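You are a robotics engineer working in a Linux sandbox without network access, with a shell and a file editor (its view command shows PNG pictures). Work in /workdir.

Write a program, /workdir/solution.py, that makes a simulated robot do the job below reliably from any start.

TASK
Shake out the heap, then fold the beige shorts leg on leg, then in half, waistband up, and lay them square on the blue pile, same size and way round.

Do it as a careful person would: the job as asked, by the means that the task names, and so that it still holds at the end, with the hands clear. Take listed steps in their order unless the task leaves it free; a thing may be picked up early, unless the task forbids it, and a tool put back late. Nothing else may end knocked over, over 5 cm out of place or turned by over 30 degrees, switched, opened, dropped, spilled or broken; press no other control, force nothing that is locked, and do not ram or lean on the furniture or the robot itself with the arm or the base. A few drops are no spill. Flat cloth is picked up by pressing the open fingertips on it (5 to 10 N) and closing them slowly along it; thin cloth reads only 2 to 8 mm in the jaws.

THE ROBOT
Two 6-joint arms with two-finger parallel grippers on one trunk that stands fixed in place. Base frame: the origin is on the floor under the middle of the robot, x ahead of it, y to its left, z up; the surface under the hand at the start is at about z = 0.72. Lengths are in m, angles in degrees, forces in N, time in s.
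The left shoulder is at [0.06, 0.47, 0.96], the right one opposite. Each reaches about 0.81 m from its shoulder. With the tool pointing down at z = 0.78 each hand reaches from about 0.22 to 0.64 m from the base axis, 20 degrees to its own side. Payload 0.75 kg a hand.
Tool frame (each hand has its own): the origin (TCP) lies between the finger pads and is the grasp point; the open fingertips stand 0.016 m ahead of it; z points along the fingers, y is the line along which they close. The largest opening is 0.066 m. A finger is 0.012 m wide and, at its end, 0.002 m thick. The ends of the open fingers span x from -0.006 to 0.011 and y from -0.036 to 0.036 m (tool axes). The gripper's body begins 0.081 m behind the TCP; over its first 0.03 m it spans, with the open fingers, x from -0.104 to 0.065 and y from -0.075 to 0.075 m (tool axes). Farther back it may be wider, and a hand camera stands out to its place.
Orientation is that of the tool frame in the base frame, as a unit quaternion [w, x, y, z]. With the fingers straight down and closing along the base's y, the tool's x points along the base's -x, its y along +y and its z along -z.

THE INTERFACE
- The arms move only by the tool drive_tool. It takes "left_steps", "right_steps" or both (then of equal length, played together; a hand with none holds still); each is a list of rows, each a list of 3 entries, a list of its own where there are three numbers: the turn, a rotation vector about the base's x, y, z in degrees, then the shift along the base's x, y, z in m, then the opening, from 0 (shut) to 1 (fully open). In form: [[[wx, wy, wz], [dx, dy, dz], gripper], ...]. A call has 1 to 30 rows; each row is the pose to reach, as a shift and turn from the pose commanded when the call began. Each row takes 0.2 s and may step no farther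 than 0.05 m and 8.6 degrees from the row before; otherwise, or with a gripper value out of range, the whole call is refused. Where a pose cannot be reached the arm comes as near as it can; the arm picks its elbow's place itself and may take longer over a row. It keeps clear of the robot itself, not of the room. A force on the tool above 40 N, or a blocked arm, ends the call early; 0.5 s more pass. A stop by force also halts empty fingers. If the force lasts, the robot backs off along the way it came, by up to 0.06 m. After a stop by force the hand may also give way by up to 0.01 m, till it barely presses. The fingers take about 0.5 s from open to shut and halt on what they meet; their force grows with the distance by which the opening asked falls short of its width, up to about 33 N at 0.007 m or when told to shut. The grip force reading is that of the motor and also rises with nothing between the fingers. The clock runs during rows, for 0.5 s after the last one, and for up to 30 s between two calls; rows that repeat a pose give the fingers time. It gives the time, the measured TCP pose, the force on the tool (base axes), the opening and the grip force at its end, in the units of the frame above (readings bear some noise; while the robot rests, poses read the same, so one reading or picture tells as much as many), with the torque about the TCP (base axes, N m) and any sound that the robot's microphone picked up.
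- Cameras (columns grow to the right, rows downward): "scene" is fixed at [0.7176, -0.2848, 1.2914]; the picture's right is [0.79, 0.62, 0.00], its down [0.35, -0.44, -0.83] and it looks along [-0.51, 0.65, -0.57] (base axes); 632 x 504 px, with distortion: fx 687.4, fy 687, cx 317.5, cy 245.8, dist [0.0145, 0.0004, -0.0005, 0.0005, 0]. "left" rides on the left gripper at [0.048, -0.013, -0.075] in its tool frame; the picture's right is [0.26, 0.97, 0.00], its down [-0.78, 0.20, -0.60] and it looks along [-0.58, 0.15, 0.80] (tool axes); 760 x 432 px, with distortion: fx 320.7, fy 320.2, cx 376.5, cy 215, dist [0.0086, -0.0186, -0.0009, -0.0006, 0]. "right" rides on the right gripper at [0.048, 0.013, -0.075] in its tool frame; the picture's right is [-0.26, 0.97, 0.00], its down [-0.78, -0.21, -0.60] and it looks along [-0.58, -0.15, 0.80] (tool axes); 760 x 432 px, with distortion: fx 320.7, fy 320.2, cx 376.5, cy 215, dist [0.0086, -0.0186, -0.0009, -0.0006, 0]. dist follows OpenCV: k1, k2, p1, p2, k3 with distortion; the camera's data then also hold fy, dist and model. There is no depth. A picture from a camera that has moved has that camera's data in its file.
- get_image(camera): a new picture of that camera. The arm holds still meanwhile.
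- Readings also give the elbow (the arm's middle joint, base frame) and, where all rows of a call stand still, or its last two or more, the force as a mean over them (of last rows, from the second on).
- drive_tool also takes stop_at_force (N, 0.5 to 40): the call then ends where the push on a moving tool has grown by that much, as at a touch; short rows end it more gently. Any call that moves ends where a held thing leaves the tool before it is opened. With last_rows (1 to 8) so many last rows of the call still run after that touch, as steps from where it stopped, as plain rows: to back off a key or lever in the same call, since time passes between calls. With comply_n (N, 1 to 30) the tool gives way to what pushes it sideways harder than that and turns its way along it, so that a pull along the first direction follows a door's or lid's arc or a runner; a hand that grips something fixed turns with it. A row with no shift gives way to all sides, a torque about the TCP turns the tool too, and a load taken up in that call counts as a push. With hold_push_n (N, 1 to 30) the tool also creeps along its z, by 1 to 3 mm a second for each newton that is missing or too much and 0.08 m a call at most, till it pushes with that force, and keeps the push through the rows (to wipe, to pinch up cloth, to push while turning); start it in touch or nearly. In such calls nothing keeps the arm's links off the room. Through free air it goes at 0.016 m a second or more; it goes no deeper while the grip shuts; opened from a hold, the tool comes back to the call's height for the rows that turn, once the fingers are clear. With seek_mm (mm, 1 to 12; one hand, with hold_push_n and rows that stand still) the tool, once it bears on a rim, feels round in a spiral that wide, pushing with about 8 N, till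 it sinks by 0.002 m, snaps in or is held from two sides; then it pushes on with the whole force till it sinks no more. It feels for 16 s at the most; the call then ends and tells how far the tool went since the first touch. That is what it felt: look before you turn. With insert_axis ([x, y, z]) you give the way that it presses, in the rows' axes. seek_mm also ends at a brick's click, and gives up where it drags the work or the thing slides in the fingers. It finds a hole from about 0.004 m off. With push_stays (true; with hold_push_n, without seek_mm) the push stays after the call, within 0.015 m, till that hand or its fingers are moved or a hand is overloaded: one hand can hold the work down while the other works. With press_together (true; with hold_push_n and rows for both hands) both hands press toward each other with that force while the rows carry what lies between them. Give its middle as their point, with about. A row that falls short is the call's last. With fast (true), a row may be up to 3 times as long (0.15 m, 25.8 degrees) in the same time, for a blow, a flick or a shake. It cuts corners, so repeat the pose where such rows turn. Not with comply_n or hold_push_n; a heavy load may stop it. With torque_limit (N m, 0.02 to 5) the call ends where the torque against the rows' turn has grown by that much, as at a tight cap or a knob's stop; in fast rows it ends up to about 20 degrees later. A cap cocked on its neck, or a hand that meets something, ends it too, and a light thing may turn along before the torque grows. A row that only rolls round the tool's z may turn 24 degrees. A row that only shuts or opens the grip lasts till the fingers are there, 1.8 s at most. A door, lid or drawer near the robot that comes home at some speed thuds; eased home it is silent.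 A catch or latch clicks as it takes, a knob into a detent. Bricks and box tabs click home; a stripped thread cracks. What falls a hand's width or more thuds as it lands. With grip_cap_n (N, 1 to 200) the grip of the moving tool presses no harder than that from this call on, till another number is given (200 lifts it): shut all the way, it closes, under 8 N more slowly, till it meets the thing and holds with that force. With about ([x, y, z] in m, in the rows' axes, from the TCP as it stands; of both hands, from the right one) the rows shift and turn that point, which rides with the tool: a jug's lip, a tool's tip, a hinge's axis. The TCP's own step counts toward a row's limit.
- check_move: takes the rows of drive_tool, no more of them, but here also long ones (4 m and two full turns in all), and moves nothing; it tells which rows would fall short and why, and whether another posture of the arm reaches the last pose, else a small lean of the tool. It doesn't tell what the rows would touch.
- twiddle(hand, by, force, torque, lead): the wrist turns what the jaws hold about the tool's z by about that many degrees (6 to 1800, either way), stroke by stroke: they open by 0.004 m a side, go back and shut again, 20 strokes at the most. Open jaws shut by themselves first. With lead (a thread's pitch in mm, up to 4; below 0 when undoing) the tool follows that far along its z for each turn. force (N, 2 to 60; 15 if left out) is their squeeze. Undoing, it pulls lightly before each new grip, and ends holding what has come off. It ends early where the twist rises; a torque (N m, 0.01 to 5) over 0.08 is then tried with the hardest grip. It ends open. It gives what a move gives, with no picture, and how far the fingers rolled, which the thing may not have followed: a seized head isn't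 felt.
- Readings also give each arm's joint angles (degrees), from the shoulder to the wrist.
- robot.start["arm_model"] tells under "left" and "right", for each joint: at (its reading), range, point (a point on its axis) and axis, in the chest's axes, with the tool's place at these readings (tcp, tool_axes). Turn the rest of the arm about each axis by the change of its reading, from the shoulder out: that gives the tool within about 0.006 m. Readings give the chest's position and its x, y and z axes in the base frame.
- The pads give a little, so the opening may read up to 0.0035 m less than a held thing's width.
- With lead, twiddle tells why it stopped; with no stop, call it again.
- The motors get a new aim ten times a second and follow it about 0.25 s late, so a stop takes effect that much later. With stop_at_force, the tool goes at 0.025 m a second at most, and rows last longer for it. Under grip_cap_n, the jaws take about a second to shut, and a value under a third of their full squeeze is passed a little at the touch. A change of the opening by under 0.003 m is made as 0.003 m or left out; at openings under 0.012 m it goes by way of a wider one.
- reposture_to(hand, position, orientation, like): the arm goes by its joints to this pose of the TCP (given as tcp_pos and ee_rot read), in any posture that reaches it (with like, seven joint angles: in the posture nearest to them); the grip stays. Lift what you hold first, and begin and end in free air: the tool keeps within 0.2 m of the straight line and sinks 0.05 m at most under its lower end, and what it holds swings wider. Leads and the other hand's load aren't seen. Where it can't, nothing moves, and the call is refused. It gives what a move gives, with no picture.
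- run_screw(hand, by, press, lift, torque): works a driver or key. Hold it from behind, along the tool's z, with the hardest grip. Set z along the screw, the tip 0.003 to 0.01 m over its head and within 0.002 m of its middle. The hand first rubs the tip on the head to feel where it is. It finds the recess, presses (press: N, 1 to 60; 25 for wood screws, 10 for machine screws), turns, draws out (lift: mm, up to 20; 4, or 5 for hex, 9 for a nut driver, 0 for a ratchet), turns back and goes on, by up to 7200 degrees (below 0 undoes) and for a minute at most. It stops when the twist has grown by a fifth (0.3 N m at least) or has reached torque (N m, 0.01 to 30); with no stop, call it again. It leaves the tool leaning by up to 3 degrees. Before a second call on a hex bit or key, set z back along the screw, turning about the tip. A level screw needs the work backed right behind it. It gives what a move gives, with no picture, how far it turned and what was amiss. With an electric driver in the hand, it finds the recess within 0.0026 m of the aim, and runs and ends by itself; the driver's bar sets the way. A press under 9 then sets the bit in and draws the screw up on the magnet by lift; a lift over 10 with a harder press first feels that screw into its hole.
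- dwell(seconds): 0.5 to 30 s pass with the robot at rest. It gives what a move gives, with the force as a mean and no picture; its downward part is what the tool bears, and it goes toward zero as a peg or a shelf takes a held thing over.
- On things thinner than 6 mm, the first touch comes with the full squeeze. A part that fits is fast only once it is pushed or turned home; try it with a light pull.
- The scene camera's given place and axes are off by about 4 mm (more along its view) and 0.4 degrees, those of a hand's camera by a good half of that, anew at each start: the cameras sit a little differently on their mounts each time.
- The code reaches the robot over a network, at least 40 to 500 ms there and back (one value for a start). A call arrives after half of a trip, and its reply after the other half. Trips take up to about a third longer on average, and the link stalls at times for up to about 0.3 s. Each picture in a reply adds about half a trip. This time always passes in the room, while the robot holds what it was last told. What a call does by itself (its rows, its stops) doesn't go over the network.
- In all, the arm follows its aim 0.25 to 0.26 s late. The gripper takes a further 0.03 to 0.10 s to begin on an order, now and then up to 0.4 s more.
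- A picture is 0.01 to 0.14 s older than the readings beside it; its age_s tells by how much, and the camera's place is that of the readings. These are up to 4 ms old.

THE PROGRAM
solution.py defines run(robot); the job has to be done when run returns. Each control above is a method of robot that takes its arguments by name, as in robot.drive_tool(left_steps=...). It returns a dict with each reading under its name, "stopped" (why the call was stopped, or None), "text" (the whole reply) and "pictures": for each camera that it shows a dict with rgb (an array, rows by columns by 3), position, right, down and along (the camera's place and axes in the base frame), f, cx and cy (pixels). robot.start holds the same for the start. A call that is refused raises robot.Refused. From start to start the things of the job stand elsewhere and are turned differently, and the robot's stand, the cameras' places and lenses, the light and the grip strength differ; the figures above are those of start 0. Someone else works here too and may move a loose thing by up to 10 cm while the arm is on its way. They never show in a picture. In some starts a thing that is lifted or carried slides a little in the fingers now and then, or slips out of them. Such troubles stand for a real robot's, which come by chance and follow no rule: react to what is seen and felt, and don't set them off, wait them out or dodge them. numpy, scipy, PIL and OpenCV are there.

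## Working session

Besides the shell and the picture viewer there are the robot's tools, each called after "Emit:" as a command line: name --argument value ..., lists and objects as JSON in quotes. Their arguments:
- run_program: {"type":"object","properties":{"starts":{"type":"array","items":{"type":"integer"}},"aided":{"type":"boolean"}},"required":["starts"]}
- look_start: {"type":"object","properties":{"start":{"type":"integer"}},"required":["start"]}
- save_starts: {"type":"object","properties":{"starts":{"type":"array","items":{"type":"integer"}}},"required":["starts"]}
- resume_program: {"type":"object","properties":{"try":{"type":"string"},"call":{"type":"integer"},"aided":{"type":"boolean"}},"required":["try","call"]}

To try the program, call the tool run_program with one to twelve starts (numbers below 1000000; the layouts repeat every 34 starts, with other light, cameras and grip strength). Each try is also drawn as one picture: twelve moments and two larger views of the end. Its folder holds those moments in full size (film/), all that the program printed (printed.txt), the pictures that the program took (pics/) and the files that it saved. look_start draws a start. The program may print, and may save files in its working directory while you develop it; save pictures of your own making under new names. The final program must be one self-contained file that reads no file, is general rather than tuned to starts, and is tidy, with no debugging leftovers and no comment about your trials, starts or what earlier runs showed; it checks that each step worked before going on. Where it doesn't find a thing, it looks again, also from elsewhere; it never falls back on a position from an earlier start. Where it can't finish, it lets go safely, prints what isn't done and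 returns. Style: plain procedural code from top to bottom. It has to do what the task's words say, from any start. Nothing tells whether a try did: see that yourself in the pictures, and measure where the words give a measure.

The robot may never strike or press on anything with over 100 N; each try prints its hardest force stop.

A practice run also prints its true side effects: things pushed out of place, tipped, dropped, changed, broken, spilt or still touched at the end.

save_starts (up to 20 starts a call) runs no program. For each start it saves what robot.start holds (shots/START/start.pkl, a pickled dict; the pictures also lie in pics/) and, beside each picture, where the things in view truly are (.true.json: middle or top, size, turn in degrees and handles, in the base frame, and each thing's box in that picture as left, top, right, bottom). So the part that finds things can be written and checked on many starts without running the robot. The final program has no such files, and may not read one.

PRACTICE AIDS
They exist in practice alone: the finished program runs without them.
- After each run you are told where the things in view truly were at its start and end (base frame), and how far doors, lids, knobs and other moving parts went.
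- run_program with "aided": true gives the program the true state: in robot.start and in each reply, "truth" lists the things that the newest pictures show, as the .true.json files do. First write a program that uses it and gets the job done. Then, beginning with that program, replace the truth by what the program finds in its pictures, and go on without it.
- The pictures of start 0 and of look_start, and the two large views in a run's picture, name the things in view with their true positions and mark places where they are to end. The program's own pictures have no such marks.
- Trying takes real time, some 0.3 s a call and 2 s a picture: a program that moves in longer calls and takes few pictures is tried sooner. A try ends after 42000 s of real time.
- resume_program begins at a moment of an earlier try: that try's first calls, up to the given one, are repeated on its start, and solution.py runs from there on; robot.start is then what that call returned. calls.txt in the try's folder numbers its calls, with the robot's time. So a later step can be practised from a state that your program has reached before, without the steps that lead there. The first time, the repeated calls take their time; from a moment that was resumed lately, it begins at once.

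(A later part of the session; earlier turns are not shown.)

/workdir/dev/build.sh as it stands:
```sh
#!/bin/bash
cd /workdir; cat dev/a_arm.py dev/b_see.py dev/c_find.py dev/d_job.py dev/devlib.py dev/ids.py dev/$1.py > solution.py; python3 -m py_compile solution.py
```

```bash
cd /workdir; cat dev/b_see.py; dev/build.sh e14
```

```text
# ---------------------------------------------------------------- cameras

def finger_mask(h, shape):
    """Pixels of a hand's picture that its own open fingers hide."""
    mask = np.zeros(shape, np.uint8)
    if h in HANDS:
        cv2.fillPoly(mask, [np.array([(0, 135), (280, 113), (280, 150), (135, 432), (0, 432)]),
                            np.array([(473, 195), (488, 167), (700, 275), (760, 290), (760, 432), (524, 432)])], 1)
        mask = cv2.dilate(mask, disc(16))
    return (mask[:, ::-1] if h == 'right' else mask) > 0


def disc(radius):
    return cv2.getStructuringElement(cv2.MORPH_ELLIPSE, (2 * int(radius) + 1,) * 2)


def colour_kinds(rgb):
    """The colour class of each pixel, with red and blue balanced on the table's green."""
    r, g, b = cv2.split(cv2.GaussianBlur(rgb, (0, 0), 1.0) + 3)
    burnt = (r > 250) & (g > 245)
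    green = (r < 0.95 * g) & (b < g) & (r + b < 1.82 * g) & (g > 60)
    if green.sum() > 2000:
        gain = np.clip(np.sqrt(1.08 / np.median(b[green] / r[green])), 0.92, 1.05)
        r, b = r / gain, b * gain
    kind = np.zeros(r.shape, np.uint8)
    kind[(b > 1.06 * r) & (b > 1.02 * g) & (b > 35)] = GREY_BLUE
    kind[(b > 1.3 * r) & (b > 1.2 * g) & (b > 35)] = BLUE
    kind[(r < 0.95 * g) & (b < 0.99 * g) & (r + b < 1.86 * g) & (g > 28)] = GREEN
    kind[(r > 0.96 * g) & (b < 0.93 * r) & (r > 45) | burnt] = TAN
    return kind


def make_view(h, picture):
    """A picture with its colour classes and the joint readings that go with it."""
    view = dict(picture, hand=h, place=np.array(picture['position'], float),
                axes=np.array([picture['right'], picture['down'], picture['along']], float),
                lens=np.array([[picture['f'], 0, picture['cx']], [0, picture['fy'], picture['cy']], [0, 0, 1]]),
                dist=np.array(picture['dist'], float))
    view['given'] = view['place'], view['axes']
    if h in HANDS:
        sign = -SIDE[h]
        view['joints'] = np.array(S['reply'][h + '_joint angles'])[[0, 1, 3, 4, 5, 6]] * [sign, 1, 1, sign, 1, sign]
    view['kind'] = colour_kinds(np.asarray(picture['rgb'], np.float32))
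    view['kind'][finger_mask(h, view['kind'].shape)] = HIDDEN
    view['rim'] = green_rim(view)
    return view


def camera_rays(view, pixels):
    flat = cv2.undistortPoints(np.array(pixels, float).reshape(-1, 1, 2), view['lens'], view['dist']).reshape(-1, 2)
    return unit(np.c_[flat, np.ones(len(flat))])


def project(view, points):
    local = (np.asarray(points) - view['place']) @ view['axes'].T
    depth = np.maximum(local[..., 2], 1e-4)
    x, y = np.clip(local[..., 0] / depth, -9, 9), np.clip(local[..., 1] / depth, -9, 9)
    k1, k2, p1, p2, k3 = view['dist']
    r = np.minimum(x * x + y * y, 2.5)
    gain = 1 + k1 * r + k2 * r ** 2 + k3 * r ** 3
    return np.stack([view['cx'] + view['f'] * (x * gain + 2 * p1 * x * y + p2 * (r + 2 * x * x)),
                     view['cy'] + view['fy'] * (y * gain + p1 * (r + 2 * y * y) + 2 * p2 * x * y)], -1)


def green_rim(view):
    """Rays to the borders of the table's green, and the normal of the plane each border runs in."""
    green = cv2.morphologyEx(np.uint8(view['kind'] == GREEN), cv2.MORPH_OPEN, disc(1))
    clear = cv2.erode(np.uint8(~np.isin(view['kind'], (HIDDEN, BLUE))), disc(5), borderValue=0)
    here, ahead = [np.zeros((1, 2))], [np.ones((1, 2))]
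    for line in cv2.findContours(green, cv2.RETR_LIST, cv2.CHAIN_APPROX_NONE)[0]:
        line = line[:, 0]
        if len(line) > 100:
            after, before = np.roll(line, -8, 0), np.roll(line, 8, 0)
            straight = np.linalg.norm((after + before) / 2 - line, axis=1) < 1.3
            keep = straight & (clear[line[:, 1], line[:, 0]] > 0) & (np.arange(len(line)) % 5 == 0)
            along = unit(after - before)
            border = line + 0.5 * along[:, ::-1] * [-1, 1]
            here.append(border[keep])
            ahead.append((border + along)[keep])
    rays = camera_rays(view, np.vstack(here))
    return rays, unit(np.cross(rays, camera_rays(view, np.vstack(ahead))))


def box_corners(box):
    """Corners of (x, y, length, width, yaw), anticlockwise."""
    half = np.array([[1, 1], [-1, 1], [-1, -1], [1, -1]]) * box[2:4] / 2
    return box[:2] + half[:, :1] * towards(box[4]) + half[:, 1:] * towards(box[4] + 90)


def landmarks(place, table, board):
    """The edges of table and board that border on green as seen from place: their two ends."""
    edges = []
    for box, top in ((table, TABLE), (board, TABLE + BOARD_THICKNESS)):
        if box is not None:
            corners = box_corners(box)
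            for a, b in zip(corners, np.roll(corners, -1, 0)):
                z = TABLE if (place[:2] - a) @ towards(heading(b - a) - 90) > 0 else top
                edges.append([at(a, z), at(b, z)][::1 if box is table else -1])
    return np.array(edges)


def match_edges(view, place, axes, edges, tolerance):
    """For each border ray, the edge it lies on, or -1."""
    rays, normals = view['rim'][0] @ axes, view['rim'][1] @ axes
    a, b = edges[:, 0] - place, edges[:, 1] - place
    planes = unit(np.cross(a, b))
    miss = np.abs(rays @ planes.T)
    miss[(rays @ np.cross(planes, a).T < 0) | (rays @ np.cross(b, planes).T < 0) | (normals @ planes.T < 0.975)] = 9
    return np.where(miss.min(1) < tolerance, miss.argmin(1), -1)


def edge_misses(view, place, axes, edges, match):
    planes = unit(np.cross(edges[:, 0] - place, edges[:, 1] - place))
    return (view['rim'][0][match >= 0] @ axes * planes[match[match >= 0]]).sum(1)


def true_camera(view, errors):
    """Place and axes of a camera, and how far its tool is off, given joint and mount errors."""
    place, axes = view['given']
    shift, turn = np.zeros(3), np.eye(3)
    if 'joints' in view:
        read, true = forward(view['hand'], view['joints']), forward(view['hand'], view['joints'] + errors[6:])
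        shift, turn = true[0] - read[0], true[1] @ read[1].T
        place = true[0] + turn @ (place - read[0])
    axes = cv2.Rodrigues(np.radians(errors[3:6]))[0] @ axes @ turn.T
    return place + errors[:3] @ axes, axes, shift


def calibrate(views, tolerances):
    """Fits the table, the board and each camera's errors so that all views agree on their edges."""
    mount = [0.0025] * 3 + [0.25] * 3
    spread = {'table': [0.05, 0.2, 0.05, 0.2, 1], 'board': [0.02] * 4 + [5], 'scene': [0.004] * 3 + [0.4] * 3,
              'left': mount + [1, 1, 1, 3, 3, 3], 'right': mount + [1, 1, 1, 3, 3, 3]}
    fit = S['fit']
    names = list(fit)
    cuts = np.cumsum([len(fit[name]) for name in names])[:-1]
    scale = np.concatenate([spread[name] for name in names])
    prior = np.concatenate([fit[name] * (name in ('table', 'board')) for name in names])

    def sights(x):
        guess = dict(zip(names, np.split(x, cuts)))
        for view in views:
            place, axes, shift = true_camera(view, guess[view['hand']])
            yield (view, place, axes, landmarks(place, guess['table'], guess.get('board'))), shift

    def misfit(x, matches, weights, tolerance):
        parts = [(x - prior) / scale]
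        for (sight, shift), match, weight in zip(sights(x), matches, weights):
            parts += [weight * np.arcsinh(edge_misses(*sight, match) * 8 / tolerance), shift / 0.012]
        return np.concatenate(parts)

    x = np.concatenate([fit[name] for name in names])
    for tolerance in tolerances:
        matches = [match_edges(*sight, tolerance) for sight, _ in sights(x)]
        weights = [np.sqrt(4 / (12 + np.bincount(m + 1)))[m[m >= 0] + 1] for m in matches]
        x = least_squares(misfit, x, x_scale=scale, max_nfev=4, args=(matches, weights, tolerance)).x
    fit.update(zip(names, np.split(x, cuts)))
    for view in views:
        view['place'], view['axes'], _ = true_camera(view, fit[view['hand']])


def settle(view):
    """Applies the calibration to a new view and trims its turn to the edges that it shows."""
    place, axes, _ = true_camera(view, S['fit'][view['hand']])
    edges = landmarks(place, S['fit']['table'], None)
    match = match_edges(view, place, axes, edges, 0.015)
    weight = np.sqrt(4 / (30 + np.bincount(match + 1)))[match[match >= 0] + 1]

    def misfit(turn):
        misses = edge_misses(view, place, cv2.Rodrigues(turn)[0] @ axes, edges, match)
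        return np.r_[weight * np.arcsinh(misses / 0.003), turn / 0.003]

    view['place'], view['axes'] = place, cv2.Rodrigues(least_squares(misfit, np.zeros(3), x_scale=0.003).x)[0] @ axes
    return view


# ---------------------------------------------------------------- maps of the table top

def to_cell(xy):
    return (np.asarray(xy)[..., :2] - MAP_ORIGIN) / CELL


def to_table(cell):
    return np.asarray(cell) * CELL + MAP_ORIGIN


def cells_of(mask):
    return to_table(np.argwhere(mask)[:, ::-1])


def polygon_mask(corners):
    return cv2.fillPoly(np.zeros(MAP_SHAPE, np.uint8), [np.int32(np.round(to_cell(corners)))], 1) > 0


def box_mask(box, margin=0.0):
    return polygon_mask(box_corners(box + np.array([0, 0, 2, 2, 0]) * margin))


def morph(mask, operation, radius):
    return cv2.morphologyEx(np.uint8(mask), operation, disc(round(radius / CELL))) > 0


def sample(mask, points):
    cell = np.clip(np.round(to_cell(points)).astype(int), 0, np.array(MAP_SHAPE[::-1]) - 1)
    return mask[cell[..., 1], cell[..., 0]]


def top_view(view, z, layer='kind'):
    """The picture as it falls on the level z, cell by cell."""
    rows, columns = np.mgrid[1.5:MAP_SHAPE[0]:4, 1.5:MAP_SHAPE[1]:4]
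    pixels = project(view, np.dstack([to_table(np.dstack([columns, rows])), np.full(rows.shape, z)]))
    pixels = cv2.resize(np.float32(pixels), MAP_SHAPE[::-1])
    return cv2.remap(view[layer], pixels, None, cv2.INTER_NEAREST, borderValue=HIDDEN)


def blobs(mask):
    """The filled connected parts of a mask, largest first."""
    lines = cv2.findContours(np.uint8(mask), cv2.RETR_EXTERNAL, cv2.CHAIN_APPROX_NONE)[0]
    lines = sorted((line for line in lines if cv2.contourArea(line) * CELL ** 2 > 0.004), key=cv2.contourArea)
    return [cv2.drawContours(np.zeros(MAP_SHAPE, np.uint8), [line], 0, 1, -1) > 0 for line in lines[::-1]]


def outline(mask):
    lines = cv2.findContours(np.uint8(mask), cv2.RETR_EXTERNAL, cv2.CHAIN_APPROX_NONE)[0]
    return to_table(max(lines, key=len)[::-1, 0])


def fit_box(mask):
    """The smallest box around a mask, its length running away from the robot."""
    centre, size, yaw = cv2.minAreaRect(np.float32(outline(mask)))
    quarters = round(yaw / 90)
    return np.array([*centre, *np.roll(size, quarters) + CELL, yaw - 90 * quarters])


def guess_table(views):
    """A first box around the green that the views show."""
    kinds = np.array([top_view(view, TABLE) for view in views])
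    found = blobs((kinds == GREEN).sum(0) > 0.4 * (kinds != HIDDEN).sum(0))
    if not found:
        return None
    green = cells_of(found[0])
    near, far = np.percentile(green[:, 0], [10, 90]) @ np.array([[9, -1], [-1, 9]]) / 8
    rays = [(view['place'], view['rim'][0] @ view['axes']) for view in views]
    ys = np.concatenate([place[1] + (TABLE - place[2]) * (ray[:, 1] / ray[:, 2])[ray[:, 2] < -0.4] for place, ray in rays])
    right, left = np.percentile(ys, [2.5, 99])
    return np.array([(near + far) / 2, (left + right) / 2, far - near, left - right, 0])


def find_pile(views):
    """Where the top of the blue pile is, or None."""
    kinds = np.array([top_view(view, TABLE + PILE_HEIGHT - 0.005) for view in views])
    blue = np.isin(kinds, (BLUE, GREY_BLUE)).sum(0) > 2 * np.isin(kinds, (GREEN, TAN)).sum(0)
    deep = (kinds == BLUE).sum(0) / np.maximum((kinds != HIDDEN).sum(0), 1)
    found = [blob for blob in blobs(morph(blue & box_mask(S['fit']['table']), cv2.MORPH_OPEN, 0.008))
             if deep[blob].sum() * CELL ** 2 > 0.015]
    return max(found, key=lambda blob: deep[blob].mean(), default=None)


def guess_board(views, pile):
    """A first box around the board under the pile."""
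    kinds = np.array([top_view(view, TABLE + BOARD_THICKNESS) for view in views])
    wood = (kinds == TAN).sum(0) > np.maximum(2 * (kinds == GREEN).sum(0), 0.2 * (kinds != HIDDEN).sum(0))
    board = morph(wood & box_mask(pile, 0.035) | box_mask(pile, 0.004), cv2.MORPH_CLOSE, 0.01)
    return fit_box(morph(board, cv2.MORPH_OPEN, 0.06))
```

Emit:
run_program --starts '[0,1,6,8,12,14,10,21,3,5,17,27]' --aided true

```text
start 0: the program ran to its end; ended at 155 s after 96 calls; force stops 0; side effects: shorts is still touched; picture: runs/018_start0/film.png
truly, at the start (base frame, m): beige shorts middle [0.449, 0.131, 0.753], its own corners (two of the hem, then the upper outer ends) [[0.403, 0.141, 0.721], [0.412, 0.012, 0.721], [0.517, 0.013, 0.726], [0.542, 0.161, 0.722]], the middle of its top edge [0.469, 0.055, 0.721], 18% lying open; folded blue shorts middle [0.417, 0.541, 0.752], turned -74.0 degrees; folded blue shorts middle [0.42, 0.548, 0.736], turned -77.0 degrees; pile board middle [0.419, 0.547, 0.724], turned -76.0 degrees; work basket middle [0.552, -0.249, 0.765], turned -9.0 degrees
truly, at the end (base frame, m): beige shorts middle [0.327, 0.105, 0.788], its own corners (two of the hem, then the upper outer ends) [[0.462, -0.088, 0.734], [0.437, -0.006, 0.722], [0.204, 0.112, 0.932], [0.218, 0.121, 0.947]], the middle of its top edge [0.302, 0.226, 0.828], 30% lying open; folded blue shorts middle [0.417, 0.54, 0.752], turned -74.0 degrees; pile board middle [0.419, 0.547, 0.724], turned -76.0 degrees; folded blue shorts middle [0.42, 0.548, 0.736], turned -77.0 degrees

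start 1: the program ran to its end; ended at 154 s after 94 calls; force stops 0; side effects: none; picture: runs/018_start1/film.png
truly, at the start (base frame, m): beige shorts middle [0.411, 0.089, 0.753], its own corners (two of the hem, then the upper outer ends) [[0.457, 0.079, 0.721], [0.448, 0.209, 0.721], [0.343, 0.207, 0.726], [0.318, 0.059, 0.722]], the middle of its top edge [0.391, 0.165, 0.721], 18% lying open; folded blue shorts middle [0.401, 0.532, 0.752], turned -90.0 degrees; work basket middle [0.597, -0.237, 0.765], turned -16.0 degrees; folded blue shorts middle [0.407, 0.538, 0.736], turned -93.0 degrees; pile board middle [0.405, 0.537, 0.724], turned -92.0 degrees
truly, at the end (base frame, m): beige shorts middle [0.51, 0.16, 0.726], its own corners (two of the hem, then the upper outer ends) [[0.734, 0.431, 0.727], [0.726, -0.085, 0.722], [0.28, -0.024, 0.724], [0.285, 0.344, 0.74]], the middle of its top edge [0.283, 0.165, 0.724], 88% lying open; folded blue shorts middle [0.401, 0.532, 0.752], turned -90.0 degrees; pile board middle [0.405, 0.537, 0.724], turned -92.0 degrees; folded blue shorts middle [0.407, 0.538, 0.736], turned -93.0 degrees

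start 6: the program ran to its end; ended at 109 s after 52 calls; force stops 0; side effects: shorts is still touched; picture: runs/018_start6/film.png
truly, at the start (base frame, m): beige shorts middle [0.411, 0.189, 0.753], its own corners (two of the hem, then the upper outer ends) [[0.457, 0.179, 0.721], [0.448, 0.309, 0.721], [0.343, 0.307, 0.726], [0.318, 0.159, 0.722]], the middle of its top edge [0.391, 0.265, 0.721], 18% lying open; work basket middle [0.573, -0.131, 0.765], turned -9.0 degrees; folded blue shorts middle [0.401, 0.631, 0.752], turned -74.0 degrees; pile board middle [0.403, 0.637, 0.724], turned -75.0 degrees; folded blue shorts middle [0.404, 0.638, 0.736], turned -76.0 degrees
truly, at the end (base frame, m): beige shorts middle [0.468, 0.198, 0.748], its own corners (two of the hem, then the upper outer ends) [[0.564, 0.209, 0.722], [0.472, 0.487, 0.755], [0.381, 0.122, 0.721], [0.585, 0.003, 0.843]], the middle of its top edge [0.432, 0.038, 0.74], 37% lying open; work basket middle [0.573, -0.131, 0.765], turned -9.0 degrees

start 8: the program ran to its end; ended at 86 s after 54 calls; force stops 0; side effects: shorts is still touched; picture: runs/018_start8/film.png
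truly, at the start (base frame, m): beige shorts middle [0.449, 0.081, 0.753], its own corners (two of the hem, then the upper outer ends) [[0.403, 0.091, 0.721], [0.412, -0.039, 0.721], [0.517, -0.037, 0.726], [0.542, 0.111, 0.722]], the middle of its top edge [0.469, 0.005, 0.721], 18% lying open; folded blue shorts middle [0.391, 0.533, 0.752], turned -85.0 degrees; folded blue shorts middle [0.396, 0.54, 0.736], turned -88.0 degrees; pile board middle [0.394, 0.539, 0.724], turned -87.0 degrees; work basket middle [0.58, -0.293, 0.765], turned 5.0 degrees
truly, at the end (base frame, m): beige shorts middle [0.45, 0.132, 0.747], its own corners (two of the hem, then the upper outer ends) [[0.483, 0.256, 0.738], [0.358, 0.33, 0.721], [0.354, 0.1, 0.734], [0.595, -0.021, 0.842]], the middle of its top edge [0.475, -0.045, 0.735], 36% lying open; work basket middle [0.58, -0.293, 0.765], turned 5.0 degrees

start 12: the program ran to its end; ended at 91 s after 56 calls; force stops 0; side effects: shorts is still touched; picture: runs/018_start12/film.png
truly, at the start (base frame, m): beige shorts middle [0.449, 0.031, 0.753], its own corners (two of the hem, then the upper outer ends) [[0.403, 0.041, 0.721], [0.412, -0.088, 0.721], [0.517, -0.087, 0.726], [0.542, 0.061, 0.722]], the middle of its top edge [0.469, -0.045, 0.721], 18% lying open; folded blue shorts middle [0.403, 0.417, 0.752], turned -100.0 degrees; work basket middle [0.649, -0.315, 0.765], turned -17.0 degrees; folded blue shorts middle [0.41, 0.422, 0.736], turned -103.0 degrees; pile board middle [0.408, 0.421, 0.724], turned -101.0 degrees
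truly, at the end (base frame, m): beige shorts middle [0.444, 0.147, 0.759], its own corners (two of the hem, then the upper outer ends) [[0.509, 0.171, 0.722], [0.366, 0.431, 0.762], [0.35, 0.051, 0.723], [0.606, -0.04, 0.845]], the middle of its top edge [0.468, -0.02, 0.739], 42% lying open; work basket middle [0.649, -0.315, 0.765], turned -17.0 degrees

start 14: the program ran to its end; ended at 145 s after 87 calls; force stops 0; side effects: shorts is still touched; picture: runs/018_start14/film.png
truly, at the start (base frame, m): beige shorts middle [0.461, 0.089, 0.753], its own corners (two of the hem, then the upper outer ends) [[0.507, 0.079, 0.721], [0.498, 0.209, 0.721], [0.393, 0.207, 0.726], [0.368, 0.059, 0.722]], the middle of its top edge [0.441, 0.165, 0.721], 18% lying open; folded blue shorts middle [0.412, 0.513, 0.752], turned -83.0 degrees; folded blue shorts middle [0.416, 0.519, 0.736], turned -86.0 degrees; pile board middle [0.415, 0.518, 0.724], turned -84.0 degrees
truly, at the end (base frame, m): beige shorts middle [0.349, 0.012, 0.794], its own corners (two of the hem, then the upper outer ends) [[0.511, -0.147, 0.726], [0.501, -0.033, 0.721], [0.208, -0.035, 0.931], [0.22, -0.033, 0.938]], the middle of its top edge [0.274, 0.095, 0.964], 36% lying open

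start 10: the program ran to its end; ended at 149 s after 88 calls; force stops 1, the hardest at 43 N; side effects: shorts is still touched; picture: runs/018_start10/film.png
truly, at the start (base frame, m): beige shorts middle [0.461, 0.039, 0.753], its own corners (two of the hem, then the upper outer ends) [[0.507, 0.029, 0.721], [0.498, 0.159, 0.721], [0.393, 0.157, 0.726], [0.368, 0.009, 0.722]], the middle of its top edge [0.441, 0.115, 0.721], 18% lying open; work basket middle [0.59, -0.285, 0.765], turned -9.0 degrees; folded blue shorts middle [0.421, 0.46, 0.752], turned -89.0 degrees
truly, at the end (base frame, m): beige shorts middle [0.369, 0.09, 0.801], its own corners (two of the hem, then the upper outer ends) [[0.591, -0.043, 0.732], [0.475, -0.088, 0.722], [0.215, 0.058, 0.947], [0.253, 0.11, 0.919]], the middle of its top edge [0.278, 0.168, 0.959], 32% lying open; folded blue shorts middle [0.421, 0.461, 0.752], turned -89.0 degrees; pile board middle [0.425, 0.467, 0.724], turned -90.0 degrees; folded blue shorts middle [0.427, 0.467, 0.736], turned -92.0 degrees

start 21: the program ran to its end; ended at 102 s after 52 calls; force stops 0; side effects: shorts is still touched; picture: runs/018_start21/film.png
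truly, at the start (base frame, m): beige shorts middle [0.399, 0.181, 0.753], its own corners (two of the hem, then the upper outer ends) [[0.353, 0.191, 0.721], [0.362, 0.062, 0.721], [0.467, 0.063, 0.726], [0.492, 0.211, 0.722]], the middle of its top edge [0.419, 0.105, 0.721], 18% lying open; work basket middle [0.529, -0.188, 0.765], turned 8.0 degrees; folded blue shorts middle [0.408, 0.644, 0.752], turned -92.0 degrees; folded blue shorts middle [0.414, 0.649, 0.736], turned -95.0 degrees; pile board middle [0.412, 0.649, 0.724], turned -94.0 degrees
truly, at the end (base frame, m): beige shorts middle [0.489, 0.158, 0.73], its own corners (two of the hem, then the upper outer ends) [[0.467, 0.002, 0.721], [0.626, -0.026, 0.722], [0.624, 0.349, 0.727], [0.319, 0.36, 0.729]], the middle of its top edge [0.505, 0.356, 0.723], 62% lying open; pile board middle [0.412, 0.649, 0.724], turned -94.0 degrees; folded blue shorts middle [0.408, 0.644, 0.752], turned -92.0 degrees; folded blue shorts middle [0.414, 0.649, 0.736], turned -95.0 degrees; work basket middle [0.529, -0.188, 0.765], turned 8.0 degrees

start 3: the program ran to its end; ended at 141 s after 87 calls; force stops 0; side effects: shorts is still touched; picture: runs/018_start3/film.png
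truly, at the start (base frame, m): beige shorts middle [0.449, -0.019, 0.753], its own corners (two of the hem, then the upper outer ends) [[0.403, -0.009, 0.721], [0.412, -0.139, 0.721], [0.517, -0.137, 0.726], [0.542, 0.011, 0.722]], the middle of its top edge [0.469, -0.095, 0.721], 18% lying open; work basket middle [0.638, -0.421, 0.765], turned -3.0 degrees; folded blue shorts middle [0.458, 0.425, 0.752], turned -75.0 degrees
truly, at the end (base frame, m): beige shorts middle [0.382, -0.053, 0.793], its own corners (two of the hem, then the upper outer ends) [[0.578, -0.2, 0.735], [0.494, -0.132, 0.722], [0.253, -0.101, 0.939], [0.258, -0.09, 0.94]], the middle of its top edge [0.276, 0.046, 0.949], 34% lying open

start 5: the program ran to its end; ended at 86 s after 52 calls; force stops 0; side effects: shorts is still touched; picture: runs/018_start5/film.png
truly, at the start (base frame, m): beige shorts middle [0.449, -0.019, 0.753], its own corners (two of the hem, then the upper outer ends) [[0.403, -0.009, 0.721], [0.412, -0.139, 0.721], [0.517, -0.137, 0.726], [0.542, 0.011, 0.722]], the middle of its top edge [0.469, -0.095, 0.721], 18% lying open; folded blue shorts middle [0.441, 0.371, 0.752], turned -110.0 degrees; pile board middle [0.447, 0.375, 0.724], turned -111.0 degrees; folded blue shorts middle [0.449, 0.375, 0.736], turned -112.0 degrees
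truly, at the end (base frame, m): beige shorts middle [0.422, 0.146, 0.755], its own corners (two of the hem, then the upper outer ends) [[0.41, 0.289, 0.771], [0.297, 0.382, 0.749], [0.367, 0.137, 0.724], [0.601, -0.047, 0.84]], the middle of its top edge [0.504, 0.041, 0.722], 33% lying open; work basket middle [0.616, -0.398, 0.765], turned -3.0 degrees

start 17: the program ran to its end; ended at 114 s after 58 calls; force stops 0; side effects: shorts is still touched; picture: runs/018_start17/film.png
truly, at the start (base frame, m): beige shorts middle [0.461, -0.061, 0.753], its own corners (two of the hem, then the upper outer ends) [[0.507, -0.071, 0.721], [0.498, 0.059, 0.721], [0.393, 0.057, 0.726], [0.368, -0.091, 0.722]], the middle of its top edge [0.441, 0.015, 0.721], 18% lying open; folded blue shorts middle [0.387, 0.389, 0.752], turned -101.0 degrees; folded blue shorts middle [0.393, 0.394, 0.736], turned -103.0 degrees; pile board middle [0.392, 0.394, 0.724], turned -102.0 degrees
truly, at the end (base frame, m): beige shorts middle [0.446, 0.167, 0.759], its own corners (two of the hem, then the upper outer ends) [[0.47, 0.305, 0.781], [0.434, 0.308, 0.761], [0.355, 0.123, 0.751], [0.608, -0.036, 0.841]], the middle of its top edge [0.471, 0.001, 0.724], 33% lying open; work basket middle [0.663, -0.387, 0.765], turned 24.0 degrees

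start 27: the program ran to its end; ended at 83 s after 52 calls; force stops 0; side effects: shorts is still touched; picture: runs/018_start27/film.png
truly, at the start (base frame, m): beige shorts middle [0.411, 0.039, 0.753], its own corners (two of the hem, then the upper outer ends) [[0.457, 0.029, 0.721], [0.448, 0.159, 0.721], [0.343, 0.157, 0.726], [0.318, 0.009, 0.722]], the middle of its top edge [0.391, 0.115, 0.721], 18% lying open; work basket middle [0.56, -0.316, 0.765], turned 7.0 degrees
truly, at the end (base frame, m): beige shorts middle [0.447, 0.122, 0.748], its own corners (two of the hem, then the upper outer ends) [[0.471, 0.245, 0.754], [0.381, 0.316, 0.722], [0.359, 0.077, 0.732], [0.61, -0.025, 0.856]], the middle of its top edge [0.494, -0.054, 0.731], 34% lying open; work basket middle [0.56, -0.316, 0.765], turned 7.0 degrees
```

```bash
cd /workdir; cat dev/lg.sh; for s in 8 ; do echo == $s; dev/lg.sh 018 $s . 230; done
```

```text
#!/bin/bash
# usage: lg.sh run start [grep]
grep -E "${3:-.}" runs/$1_start$2/log.txt | sed -E 's/, /,/g; s/\[[0-9]+\|/[/; s/\b0\././g; s/ \(the readings.*//; s/the commanded pose is now.*//; s/ err \[[^]]*\]//; s/ Fz [-.0-9]*//' | cut -c1-${4:-170}
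== 8
[.0] start 8 {'FIRST': 'edge','DRAG': -78,'VEER': 78,'TWISTS': (70,100,40),'TILTS': (12,24,18),'FLING': .3,'SPEED': .13,'GRAB': 'fold','TRAIL': .235,'WIPE': .7,'RISE': .008}
[9.2] survey .183 [-.174,.356] [.386,.531,.274,.312,2.102] [.6,-.2,.2,-3.1,-.1,.4] [-.8,-.4,.6,1.4,1.4,-2.9]
[17.6]   TRUTH heap [[.403,.091,.721],[.412,-.039,.721],[.517,-.037,.726],[.542,.111,.722]] neck [.469,.005,.721] top .835 open .18  
[17.6]    corner * [.554,.114] 95 round 2.5 runs [.078,.044] span .0
[17.6]    corner   [.418,-.071] 125 round 5.9 runs [.13,.118] span .0
[17.6]    corner   [.506,.181] 110 round 6.5 runs [.078,.036] span .0
[21.8] track [-2.0,-2.0] .956
[23.0] low left [.537,.126,.764] r [.1,-1.8,-.1] w 65.7 g .1
[25.1] press left [.543,.121,.74] r [.7,1.2,.1] w 66.1 g .1
[27.1] shut left [.529,.108,.739] r [.6,1.0,-.7] w 4.9 g 4.7
[28.7] lift left [.518,.11,.758] r [-.4,-1.5,-.1] w 3.0 g 15.0
[33.9] shake left [.396,.106,1.399] r [-1.0,1.5,-.2] w 3.0 g 14.7
[33.9]   TRUTH hang [[.516,.104,.969],[.33,.106,.763],[.358,.037,1.06],[.398,.087,1.389]] neck [.397,.034,1.212] top 1.403 open .12  
[33.9] hang W2az -129 H1 8 H2 164
[42.2]   TRUTH fan [[.515,.242,.745],[.414,.308,.721],[.35,.104,.732],[.597,-.027,.85]] neck [.47,-.042,.744] top .871 open .36  
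[42.2]    corner   [.249,.277] 122 round 4.2 runs [.24,.038] span .482
[43.5]   TRUTH fan [[.515,.242,.745],[.414,.308,.721],[.35,.104,.732],[.597,-.027,.85]] neck [.47,-.042,.744] top .871 open .36  
[43.5]    corner   [.248,.277] 119 round 3.6 runs [.24,.04] span .483
[43.5]    corner * [.35,.094] 135 round 8.5 runs [.184,.034] span .309
[47.2] STOPPED None row 15 (row 15: the arm would meet the other arm; short by .007 m and 13.0 degrees) [16,18]
[48.0] STOPPED None row 1 (row 1: the arm would meet the other arm; short by .034 m and 12.0 degrees) [3]
[54.8] shake left [.394,.108,1.401] r [-1.1,.6,-.0] w 3.0 g 15.0
[54.8]   TRUTH hang [[.485,.095,.958],[.368,.082,.764],[.34,.108,1.065],[.398,.087,1.4]] neck [.358,.082,1.215] top 1.409 open .11  
[54.8] hang W2az 160 H1 5 H2 -171
[63.1]   TRUTH fan [[.459,.256,.729],[.398,.309,.721],[.336,.1,.734],[.6,-.032,.855]] neck [.454,-.044,.753] top .874 open .36  
[63.1]    corner   [.238,.269] 102 round 2.2 runs [.206,.13] span .483
[64.4]   TRUTH fan [[.459,.256,.729],[.398,.309,.721],[.336,.1,.734],[.6,-.032,.855]] neck [.454,-.044,.753] top .874 open .36  
[64.4]    corner   [.239,.269] 109 round 3.7 runs [.24,.118] span .482
[73.1] shake left [.395,.115,1.404] r [-.3,2.2,-.3] w 3.0 g 15.2
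[73.1]   TRUTH hang [[.473,.127,.971],[.336,.113,.776],[.333,.104,1.069],[.399,.1,1.387]] neck [.36,.083,1.221] top 1.414 open .11  
[73.1] hang W2az 177 H1 20 H2 168
[81.3]   TRUTH fan [[.483,.256,.738],[.358,.33,.721],[.354,.1,.734],[.595,-.02,.842]] neck [.475,-.045,.735] top .871 open .36  
[81.3]    corner   [.225,.256] 98 round 3.2 runs [.24,.16] span .485
[82.6]   TRUTH fan [[.483,.256,.738],[.358,.33,.721],[.354,.1,.734],[.595,-.02,.842]] neck [.475,-.045,.735] top .871 open .36  
[82.6]    corner   [.224,.258] 95 round 3.2 runs [.24,.082] span .488
```

```bash
cd /workdir; for s in 0 1 6 8 12 14 10 21 3 5 17 27; do echo == $s; cat runs/018_start$s/printed.txt | tail -5;  dev/lg.sh 018 $s 'start|hang W|VISION|STACK|STOPPED|no tool|\] flat|left behind|corner \*' 170; done
```

```text
== 0
[.0] start 0 {'FIRST': 'diag','DRAG': -70,'VEER': 65,'TWISTS': (70,100,40),'TILTS': (12,24,18),'FLING': .3,'SPEED': .1,'GRAB': 'fold','TRAIL': .18,'WIPE': 1,'RISE': .008}
[18.1]    corner * [.553,.168] 95 round 2.6 runs [.084,.048] span .0
[32.9] hang W2az 82 H1 146 H2 -50
[41.3] VISION WRONG [.549,.229]
[42.6] VISION WRONG [.548,.228]
[51.6] hang W2az -60 H1 45 H2 68
[59.9]    corner * [.331,.045] 110 round 5.6 runs [.036,.056] span .317
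[88.4] flat [.288,.323] [.274,-.036] .911
[123.9] left behind .167 .0
== 1
[.0] start 1 {'FIRST': 'edge','DRAG': -70,'VEER': 65,'TWISTS': (70,100,40),'TILTS': (18,12,24),'FLING': .3,'SPEED': .1,'GRAB': 'fold','TRAIL': .18,'WIPE': 1,'RISE': .008}
[18.3]    corner * [.31,.048] 99 round 1.5 runs [.056,.056] span .0
[33.1] hang W2az -117 H1 12 H2 -132
[51.7] hang W2az -159 H1 44 H2 -159
[60.0]    corner * [.338,.077] 112 round 5.9 runs [.178,.034] span .32
[63.8] STOPPED None row 15 (row 15: the arm would meet the other arm; short by .004 m and 11.0 degrees) [16,18]
[64.6] STOPPED None row 1 (row 1: the arm would meet the other arm; short by .03 m and 11.0 degrees) [3]
[68.2]    corner * [.337,.077] 113 round 4.8 runs [.224,.112] span .32
[72.0] STOPPED None row 15 (row 15: the arm would meet the other arm; short by .003 m and 5.0 degrees) [16,18]
[97.9] flat [.27,.334] [.297,-.013] .604
[123.5] flat [.262,.345] [.276,-.024] .619
[149.3] flat [.282,.362] [.267,-.025] .957
== 6
[.0] start 6 {'FIRST': 'diag','DRAG': -78,'VEER': 78,'TWISTS': (70,100,40),'TILTS': (24,18,15),'FLING': .3,'SPEED': .1,'GRAB': 'fold','TRAIL': .235,'WIPE': 1,'RISE': .008
[26.9]    corner * [.309,.15] 93 round 2.2 runs [.058,.05] span .0
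[46.6] hang W2az -107 H1 4 H2 46
[56.3]    corner * [.372,.118] 112 round 4.8 runs [.032,.06] span .286
[56.3] no tool {'right': array([.392,.116])}
[58.6]    corner * [.371,.121] 121 round 6.5 runs [.034,.052] span .288
[58.6] no tool {'right': array([.39 ,.114])}
[69.2] hang W2az -76 H1 19 H2 49
[91.6] hang W2az -78 H1 9 H2 25
[101.4]    corner * [.379,.121] 105 round 4.8 runs [.036,.05] span .283
[101.4] no tool {'right': array([.4  ,.114])}
[103.6]    corner * [.379,.121] 107 round 4.8 runs [.036,.048] span .284
[103.6] no tool {'right': array([.398,.114])}
== 8
[.0] start 8 {'FIRST': 'edge','DRAG': -78,'VEER': 78,'TWISTS': (70,100,40),'TILTS': (12,24,18),'FLING': .3,'SPEED': .13,'GRAB': 'fold','TRAIL': .235,'WIPE': .7,'RISE': .0
[17.6]    corner * [.554,.114] 95 round 2.5 runs [.078,.044] span .0
[33.9] hang W2az -129 H1 8 H2 164
[43.5]    corner * [.35,.094] 135 round 8.5 runs [.184,.034] span .309
[47.2] STOPPED None row 15 (row 15: the arm would meet the other arm; short by .007 m and 13.0 degrees) [16,18]
[48.0] STOPPED None row 1 (row 1: the arm would meet the other arm; short by .034 m and 12.0 degrees) [3]
[54.8] hang W2az 160 H1 5 H2 -171
[73.1] hang W2az 177 H1 20 H2 168
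== 12
[.0] start 12 {'FIRST': 'diag','DRAG': -70,'VEER': 65,'TWISTS': (100,70,40),'TILTS': (18,12,24),'FLING': .3,'SPEED': .13,'GRAB': 'fold','TRAIL': .18,'WIPE': .7,'RISE': .0
[17.7]    corner * [.557,.071] 83 round 2.8 runs [.068,.04] span .0
[32.4] hang W2az -49 H1 21 H2 103
[50.7] hang W2az -49 H1 25 H2 70
[68.9] hang W2az -72 H1 -5 H2 16
[77.1]    corner * [.34,.05] 111 round 4.2 runs [.168,.056] span .306
[80.7] STOPPED None row 14 (row 14: the arm would meet the other arm; short by .007 m and 20.0 degrees) [16,18]
[81.4] STOPPED None row 1 (row 1: the arm would meet the other arm; short by .033 m and 21.0 degrees) [3]
[84.8]    corner * [.341,.051] 116 round 4.6 runs [.07,.05] span .306
[88.3] STOPPED None row 14 (row 14: the arm would meet the other arm; short by .009 m and 15.0 degrees) [15,17]
[89.1] STOPPED None row 1 (row 1: the arm would meet the other arm; short by .033 m and 12.0 degrees) [3]
== 14
[.0] start 14 {'FIRST': 'edge','DRAG': -70,'VEER': 65,'TWISTS': (100,70,40),'TILTS': (24,18,15),'FLING': .3,'SPEED': .13,'GRAB': 'fold','TRAIL': .18,'WIPE': .7,'RISE': .0
[19.6]    corner * [.358,.056] 95 round 2.1 runs [.056,.052] span .0
[34.9] hang W2az -174 H1 36 H2 176
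[43.3]    corner * [.341,.068] 98 round 4.6 runs [.18,.036] span .316
[73.7] flat [.268,.327] [.287,-.024] .94
[110.3] left behind .4 .0
== 10
[.0] start 10 {'FIRST': 'diag','DRAG': -78,'VEER': 78,'TWISTS': (100,70,40),'TILTS': (12,24,18),'FLING': .36,'SPEED': .1,'GRAB': 'fold','TRAIL': .235,'WIPE': 1,'RISE': .0
[18.9]    corner * [.356,.003] 99 round 1.8 runs [.058,.056] span .0
[35.6] hang W2az -120 H1 -16 H2 33
[44.2]    corner * [.33,.075] 103 round 3.1 runs [.102,.046] span .323
[56.1] STOPPED stopped in row 3 (left hand): the force on the tool passed its limit at 43 N
[75.3] flat [.296,.289] [.285,-.063] .958
[111.4] left behind .233 .0
== 21
[.0] start 21 {'FIRST': 'edge','DRAG': -78,'VEER': 78,'TWISTS': (100,70,40),'TILTS': (18,12,24),'FLING': .36,'SPEED': .1,'GRAB': 'fold','TRAIL': .235,'WIPE': 1,'RISE': .0
[24.5]    corner * [.51,.225] 86 round 2.8 runs [.082,.046] span .0
[43.3] hang W2az -170 H1 39 H2 159
[64.9] hang W2az -157 H1 40 H2 -179
[74.2]    corner * [.366,.094] 134 round 8.6 runs [.066,.034] span .297
[100.6] STOPPED stopped in row 19 (right hand): the held thing left the tool; 
== 3
[.0] start 3 {'FIRST': 'diag','DRAG': -70,'VEER': 65,'TWISTS': (70,100,40),'TILTS': (24,18,15),'FLING': .36,'SPEED': .1,'GRAB': 'diag','TRAIL': .18,'WIPE': 1,'RISE': .014
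[19.1]    corner * [.563,.019] 91 round 2.8 runs [.076,.044] span .0
[35.1] hang W2az 113 H1 176 H2 31
[43.5]    corner * [.314,.055] 107 round 3.8 runs [.112,.08] span .335
[72.7] flat [.277,.227] [.285,-.149] .975
[109.7] left behind .033 .0
== 5
[.0] start 5 {'FIRST': 'edge','DRAG': -70,'VEER': 65,'TWISTS': (70,100,40),'TILTS': (12,24,18),'FLING': .36,'SPEED': .13,'GRAB': 'diag','TRAIL': .18,'WIPE': .7,'RISE': .0
[18.7]    corner * [.556,.015] 98 round 2.5 runs [.084,.042] span .0
[35.9] hang W2az -122 H1 18 H2 163
[54.3] hang W2az -100 H1 -3 H2 -44
[72.5] hang W2az -110 H1 -8 H2 -56
== 17
[.0] start 17 {'FIRST': 'diag','DRAG': -78,'VEER': 78,'TWISTS': (70,100,40),'TILTS': (18,12,24),'FLING': .36,'SPEED': .13,'GRAB': 'diag','TRAIL': .235,'WIPE': .7,'RISE': 
[19.8]    corner * [.354,-.098] 94 round 1.9 runs [.082,.058] span .0
[40.8] hang W2az -178 H1 -46 H2 147
[49.5]    corner * [.332,.109] 101 round 5.6 runs [.174,.042] span .331
[53.4] STOPPED None row 15 (row 15: the arm would meet the other arm; short by .004 m and 10.0 degrees) [16,18]
[54.2] STOPPED None row 1 (row 1: the arm would meet the other arm; short by .028 m and 11.0 degrees) [3]
[67.0] hang W2az 172 H1 -33 H2 157
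[75.7]    corner * [.335,.115] 99 round 4.9 runs [.206,.048] span .33
[79.4] STOPPED None row 14 (row 14: the arm would meet the other arm; short by .006 m and 15.0 degrees) [16,18]
[80.2] STOPPED None row 1 (row 1: the arm would meet the other arm; short by .033 m and 20.0 degrees) [3]
[92.8] hang W2az 166 H1 13 H2 175
[101.6]    corner * [.344,.12] 102 round 4.5 runs [.212,.048] span .326
[105.5] STOPPED None row 15 (row 15: the arm would meet the other arm; short by .005 m and 12.0 degrees) [16,18]
[106.4] STOPPED None row 1 (row 1: the arm would meet the other arm; short by .03 m and 12.0 degrees) [3]
== 27
[.0] start 27 {'FIRST': 'edge','DRAG': -78,'VEER': 78,'TWISTS': (70,100,40),'TILTS': (24,18,15),'FLING': .36,'SPEED': .13,'GRAB': 'diag','TRAIL': .235,'WIPE': .7,'RISE': 
[17.9]    corner * [.303,.003] 96 round 1.6 runs [.056,.054] span .0
[32.8] hang W2az -121 H1 22 H2 -115
[51.2] hang W2az -162 H1 49 H2 -153
[69.5] hang W2az -156 H1 30 H2 -140
```

```bash
cd /workdir; for s in 0 14 10 3; do echo == $s; dev/lg.sh 018 $s . 190 | sed -n '/\] flat/,$p' | grep -vE '\] (low|track|shut)'; done
```

```text
== 0
[88.4] flat [.288,.323] [.274,-.036] .911
[88.4]   TRUTH flat [[.695,.348,.721],[.646,-.056,.722],[.294,-.031,.743],[.309,.285,.738]] neck [.335,.137,.728] top .77 open .73  
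[96.0] press left [.299,.3,.737] r [.8,.5,-.2] w 66.1 g 1.2
[99.6] lift left [.314,.305,.777] r [-1.1,-.9,-.1] w 3.1 g 13.6
[108.7]   TRUTH leg [[.495,.309,.721],[.646,-.056,.722],[.292,-.033,.735],[.288,-.022,.739]] neck [.327,.132,.73] top .77 open .5  
[108.7] doubled [.282,.118] [.275,-.012]
[116.7] press left [.297,.117,.739] r [1.0,.7,1.4] w 65.5 g .1
[116.7] press right [.293,-.012,.742] r [.6,-1.4,-.7] w 65.9 g .1
[120.5] lift left [.318,.123,.775] r [-.5,-.8,-.9] w 2.5 g 14.3
[120.5] lift right [.311,-.016,.772] r [-.7,.5,-.1] w 6.1 g 26.6
[123.9] left behind .167 .0
[123.9]   TRUTH stack [[.472,.286,.721],[.63,-.058,.724],[.38,-.034,.909],[.375,-.019,.922]] neck [.389,.113,.895] top .945 open .38  
[128.1] shake left [.482,.117,1.342] r [-1.1,.0,-.6] w 2.7 g 13.8
[128.1] shake right [.418,.006,1.308] r [.5,.7,-.2] w 6.3 g 14.7
[128.1]   TRUTH half [[.449,-.021,.868],[.395,.042,.829],[.415,.005,1.29],[.418,.006,1.311]] neck [.487,.129,1.218] top 1.346 open .11  
[132.5]   TRUTH z [[.462,-.06,.723],[.427,.018,.725],[.207,.121,.939],[.219,.13,.954]] neck [.286,.253,.839] top .98 open .3  
[138.2] shake left [.465,.035,1.346] r [-1.2,-.0,-.7] w 2.7 g 15.1
[138.2] shake right [.383,-.055,1.302] r [.7,.2,-.1] w 6.1 g 14.2
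[138.2]   TRUTH half [[.437,-.064,.85],[.414,.014,.826],[.376,-.057,1.287],[.385,-.053,1.307]] neck [.491,.038,1.198] top 1.354 open .1  
[142.7]   TRUTH z [[.455,-.102,.728],[.425,-.013,.722],[.2,.099,.928],[.215,.106,.942]] neck [.314,.201,.824] top .991 open .3  
[148.5] shake left [.472,.079,1.347] r [-1.1,.2,-.2] w 2.7 g 14.6
[148.5] shake right [.401,-.024,1.304] r [.6,.5,-.2] w 6.1 g 14.2
[148.5]   TRUTH half [[.441,-.043,.854],[.42,.036,.832],[.396,-.026,1.287],[.403,-.023,1.309]] neck [.495,.081,1.199] top 1.353 open .09  
[152.9]   TRUTH z [[.462,-.088,.734],[.437,-.006,.722],[.202,.112,.933],[.216,.121,.948]] neck [.305,.225,.828] top .985 open .3  
== 14
[73.7] flat [.268,.327] [.287,-.024] .94
[73.7]   TRUTH flat [[.593,.366,.722],[.606,-.074,.729],[.293,-.028,.73],[.285,.322,.737]] neck [.308,.153,.725] top .773 open .72  
[81.7] press left [.278,.329,.738] r [.9,.7,.2] w 65.8 g .1
[85.3] lift left [.295,.335,.782] r [-.4,-.5,-.1] w 3.2 g 11.6
[94.7]   TRUTH leg [[.503,.33,.724],[.605,-.074,.729],[.291,-.027,.731],[.283,-.009,.736]] neck [.298,.146,.724] top .768 open .51  
[94.7] doubled [.276,.14] [.282,.001]
[102.8] press left [.292,.142,.741] r [1.0,1.0,1.4] w 66.1 g .0
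[102.8] press right [.299,.002,.745] r [.9,-1.4,-1.2] w 65.3 g .0
[107.2] lift left [.31,.149,.776] r [-.4,-1.1,-.7] w 6.1 g 14.7
[107.2] lift right [.318,-.004,.776] r [-.4,.1,.1] w 5.2 g 12.2
[110.3] left behind .4 .0
[110.3]   TRUTH stack [[.484,.312,.722],[.556,-.055,.729],[.361,-.013,.904],[.37,-.004,.907]] neck [.372,.142,.928] top .943 open .37  
[114.7] shake left [.447,-.02,1.337] r [-2.1,.6,-1.0] w 5.8 g 13.7
[114.7] shake right [.417,-.171,1.306] r [-.4,-.6,-.8] w 4.9 g 12.3
[114.7]   TRUTH half [[.499,-.149,.847],[.437,-.069,.824],[.405,-.175,1.288],[.416,-.174,1.295]] neck [.452,-.034,1.334] top 1.339 open .1  
[119.7]   TRUTH z [[.491,-.153,.739],[.452,-.06,.721],[.205,-.045,.923],[.216,-.047,.928]] neck [.296,.065,.973] top .985 open .32  
[121.4] legs 24 [.295,.15,-10.0] .182 -.09 .017
[127.7] shake left [.482,.002,1.343] r [-1.5,-.6,-.5] w 4.9 g 12.5
[127.7] shake right [.438,-.14,1.311] r [.2,.1,-.0] w 4.6 g 12.7
[127.7]   TRUTH half [[.498,-.105,.849],[.445,-.019,.833],[.426,-.143,1.291],[.437,-.143,1.298]] neck [.491,-.013,1.34] top 1.346 open .1  
[132.1]   TRUTH z [[.509,-.139,.732],[.475,-.037,.721],[.205,-.034,.928],[.216,-.035,.935]] neck [.287,.089,.967] top .982 open .34  
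[133.8] legs 18 [.295,.15,-10.0] .164 -.041 .029
[138.3] shake left [.503,.004,1.343] r [-1.6,-.4,-.9] w 4.6 g 12.2
[138.3] shake right [.435,-.127,1.312] r [.1,.0,-.2] w 4.3 g 12.2
[138.3]   TRUTH half [[.524,-.138,.854],[.496,-.042,.836],[.426,-.128,1.292],[.436,-.13,1.3]] neck [.514,-.012,1.339] top 1.348 open .12  
[142.7]   TRUTH z [[.511,-.147,.727],[.501,-.033,.721],[.209,-.033,.931],[.22,-.033,.938]] neck [.284,.097,.962] top .979 open .36  
== 10
[75.3] flat [.296,.289] [.285,-.063] .958
[75.3]   TRUTH flat [[.768,.366,.724],[.63,-.088,.722],[.296,-.064,.74],[.31,.247,.739]] neck [.331,.083,.725] top .772 open .8  
[83.2] press left [.308,.291,.736] r [1.1,.4,-.1] w 66.1 g .5
[86.8] lift left [.324,.297,.777] r [-1.1,-.7,-.1] w 2.6 g 13.8
[96.1]   TRUTH leg [[.514,.34,.732],[.63,-.088,.722],[.297,-.061,.738],[.286,-.016,.732]] neck [.323,.074,.725] top .766 open .59  
[96.1] doubled [.292,.104] [.288,-.039]
[104.6] press left [.306,.104,.739] r [.9,1.0,1.4] w 66.1 g .0
[104.6] press right [.304,-.04,.742] r [.8,-1.0,-1.3] w 65.8 g .0
[108.2] lift left [.327,.11,.774] r [-.4,-.4,-.4] w 3.2 g 13.2
[108.2] lift right [.324,-.047,.773] r [-.1,.7,.4] w 4.9 g 12.8
[111.4] left behind .233 .0
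[111.4]   TRUTH stack [[.502,.326,.732],[.618,-.091,.722],[.383,-.067,.926],[.377,-.011,.943]] neck [.374,.065,.907] top .954 open .46  
[115.8] shake left [.503,.081,1.334] r [-1.5,.3,-.4] w 3.2 g 13.7
[115.8] shake right [.422,-.042,1.309] r [.6,.4,-.2] w 4.3 g 11.8
[115.8]   TRUTH half [[.595,.014,.842],[.464,-.054,.849],[.412,-.056,1.301],[.478,-.03,1.269]] neck [.488,.053,1.312] top 1.336 open .1  
[120.3]   TRUTH z [[.61,.011,.73],[.493,-.096,.723],[.217,.069,.954],[.263,.11,.901]] neck [.275,.189,.947] top .983 open .34  
[131.5] shake left [.477,.006,1.348] r [-1.8,.7,-.3] w 3.2 g 12.9
[131.5] shake right [.392,-.101,1.306] r [.4,.1,-.3] w 4.3 g 11.5
[131.5]   TRUTH half [[.545,-.087,.856],[.437,-.062,.842],[.379,-.113,1.303],[.435,-.07,1.269]] neck [.459,-.02,1.325] top 1.35 open .09  
[135.9]   TRUTH z [[.573,-.094,.733],[.462,-.108,.721],[.211,.047,.941],[.258,.094,.902]] neck [.287,.148,.955] top .998 open .32  
[142.1] shake left [.499,.04,1.34] r [-1.6,.6,-.3] w 3.2 g 13.5
[142.1] shake right [.411,-.075,1.312] r [.4,.4,-.0] w 4.3 g 11.9
[142.1]   TRUTH half [[.621,-.055,.856],[.475,-.1,.853],[.398,-.089,1.307],[.462,-.051,1.269]] neck [.482,.009,1.316] top 1.342 open .12  
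[146.6]   TRUTH z [[.592,-.046,.732],[.475,-.088,.722],[.215,.058,.948],[.261,.107,.902]] neck [.283,.169,.949] top .989 open .32  
== 3
[72.7] flat [.277,.227] [.285,-.149] .975
[72.7]   TRUTH flat [[.735,.26,.734],[.632,-.166,.727],[.283,-.145,.728],[.303,.204,.735]] neck [.306,.026,.726] top .763 open .81  
[80.6] press left [.289,.203,.74] r [1.1,1.2,.6] w 65.9 g .2
[84.4] lift left [.307,.21,.776] r [-.7,-.5,.3] w 4.2 g 14.6
[93.5]   TRUTH leg [[.508,.228,.735],[.605,-.173,.727],[.255,-.14,.727],[.273,-.13,.738]] neck [.284,.026,.724] top .763 open .56  
[93.5] doubled [.266,.016] [.258,-.123]
[101.9] press left [.28,.014,.744] r [.9,1.1,1.1] w 65.6 g .0
[101.9] press right [.271,-.125,.744] r [.4,-1.9,-2.1] w 65.9 g .1
[106.6] lift left [.301,.023,.775] r [-.7,-1.0,-.5] w 2.9 g 13.8
[106.6] lift right [.293,-.13,.779] r [-.3,.2,.2] w 5.8 g 14.6
[109.7] left behind .033 .0
[109.7]   TRUTH stack [[.481,.217,.726],[.581,-.168,.726],[.356,-.125,.916],[.359,-.114,.914]] neck [.339,.014,.899] top .933 open .45  
[114.0] shake left [.452,-.024,1.334] r [-3.4,.6,-.5] w 3.2 g 14.1
[114.0] shake right [.462,-.186,1.302] r [-2.5,-2.6,-1.6] w 5.8 g 15.4
[114.0]   TRUTH half [[.536,-.138,.837],[.466,-.133,.82],[.463,-.187,1.292],[.467,-.176,1.295]] neck [.451,-.039,1.315] top 1.336 open .1  
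[118.4]   TRUTH z [[.586,-.186,.732],[.492,-.135,.723],[.255,-.117,.93],[.261,-.107,.933]] neck [.299,.016,.954] top .976 open .3  
[124.2] shake left [.48,-.005,1.333] r [-1.6,-.2,-.4] w 3.2 g 14.1
[124.2] shake right [.477,-.166,1.307] r [-.6,-.4,.0] w 5.8 g 13.8
[124.2]   TRUTH half [[.552,-.14,.838],[.47,-.129,.827],[.478,-.166,1.299],[.482,-.156,1.303]] neck [.479,-.019,1.313] top 1.335 open .09  
[128.5]   TRUTH z [[.575,-.207,.735],[.491,-.147,.722],[.253,-.104,.936],[.258,-.094,.938]] neck [.284,.035,.948] top .972 open .34  
[134.6] shake left [.501,-.001,1.332] r [-1.1,-.7,-.4] w 2.9 g 13.9
[134.6] shake right [.487,-.155,1.306] r [-.1,.1,.4] w 5.8 g 14.1
[134.6]   TRUTH half [[.592,-.138,.839],[.52,-.116,.826],[.488,-.155,1.297],[.493,-.145,1.301]] neck [.499,-.014,1.312] top 1.338 open .11  
[138.9]   TRUTH z [[.583,-.197,.736],[.497,-.133,.722],[.253,-.101,.94],[.258,-.09,.941]] neck [.278,.044,.946] top .971 open .35  
```

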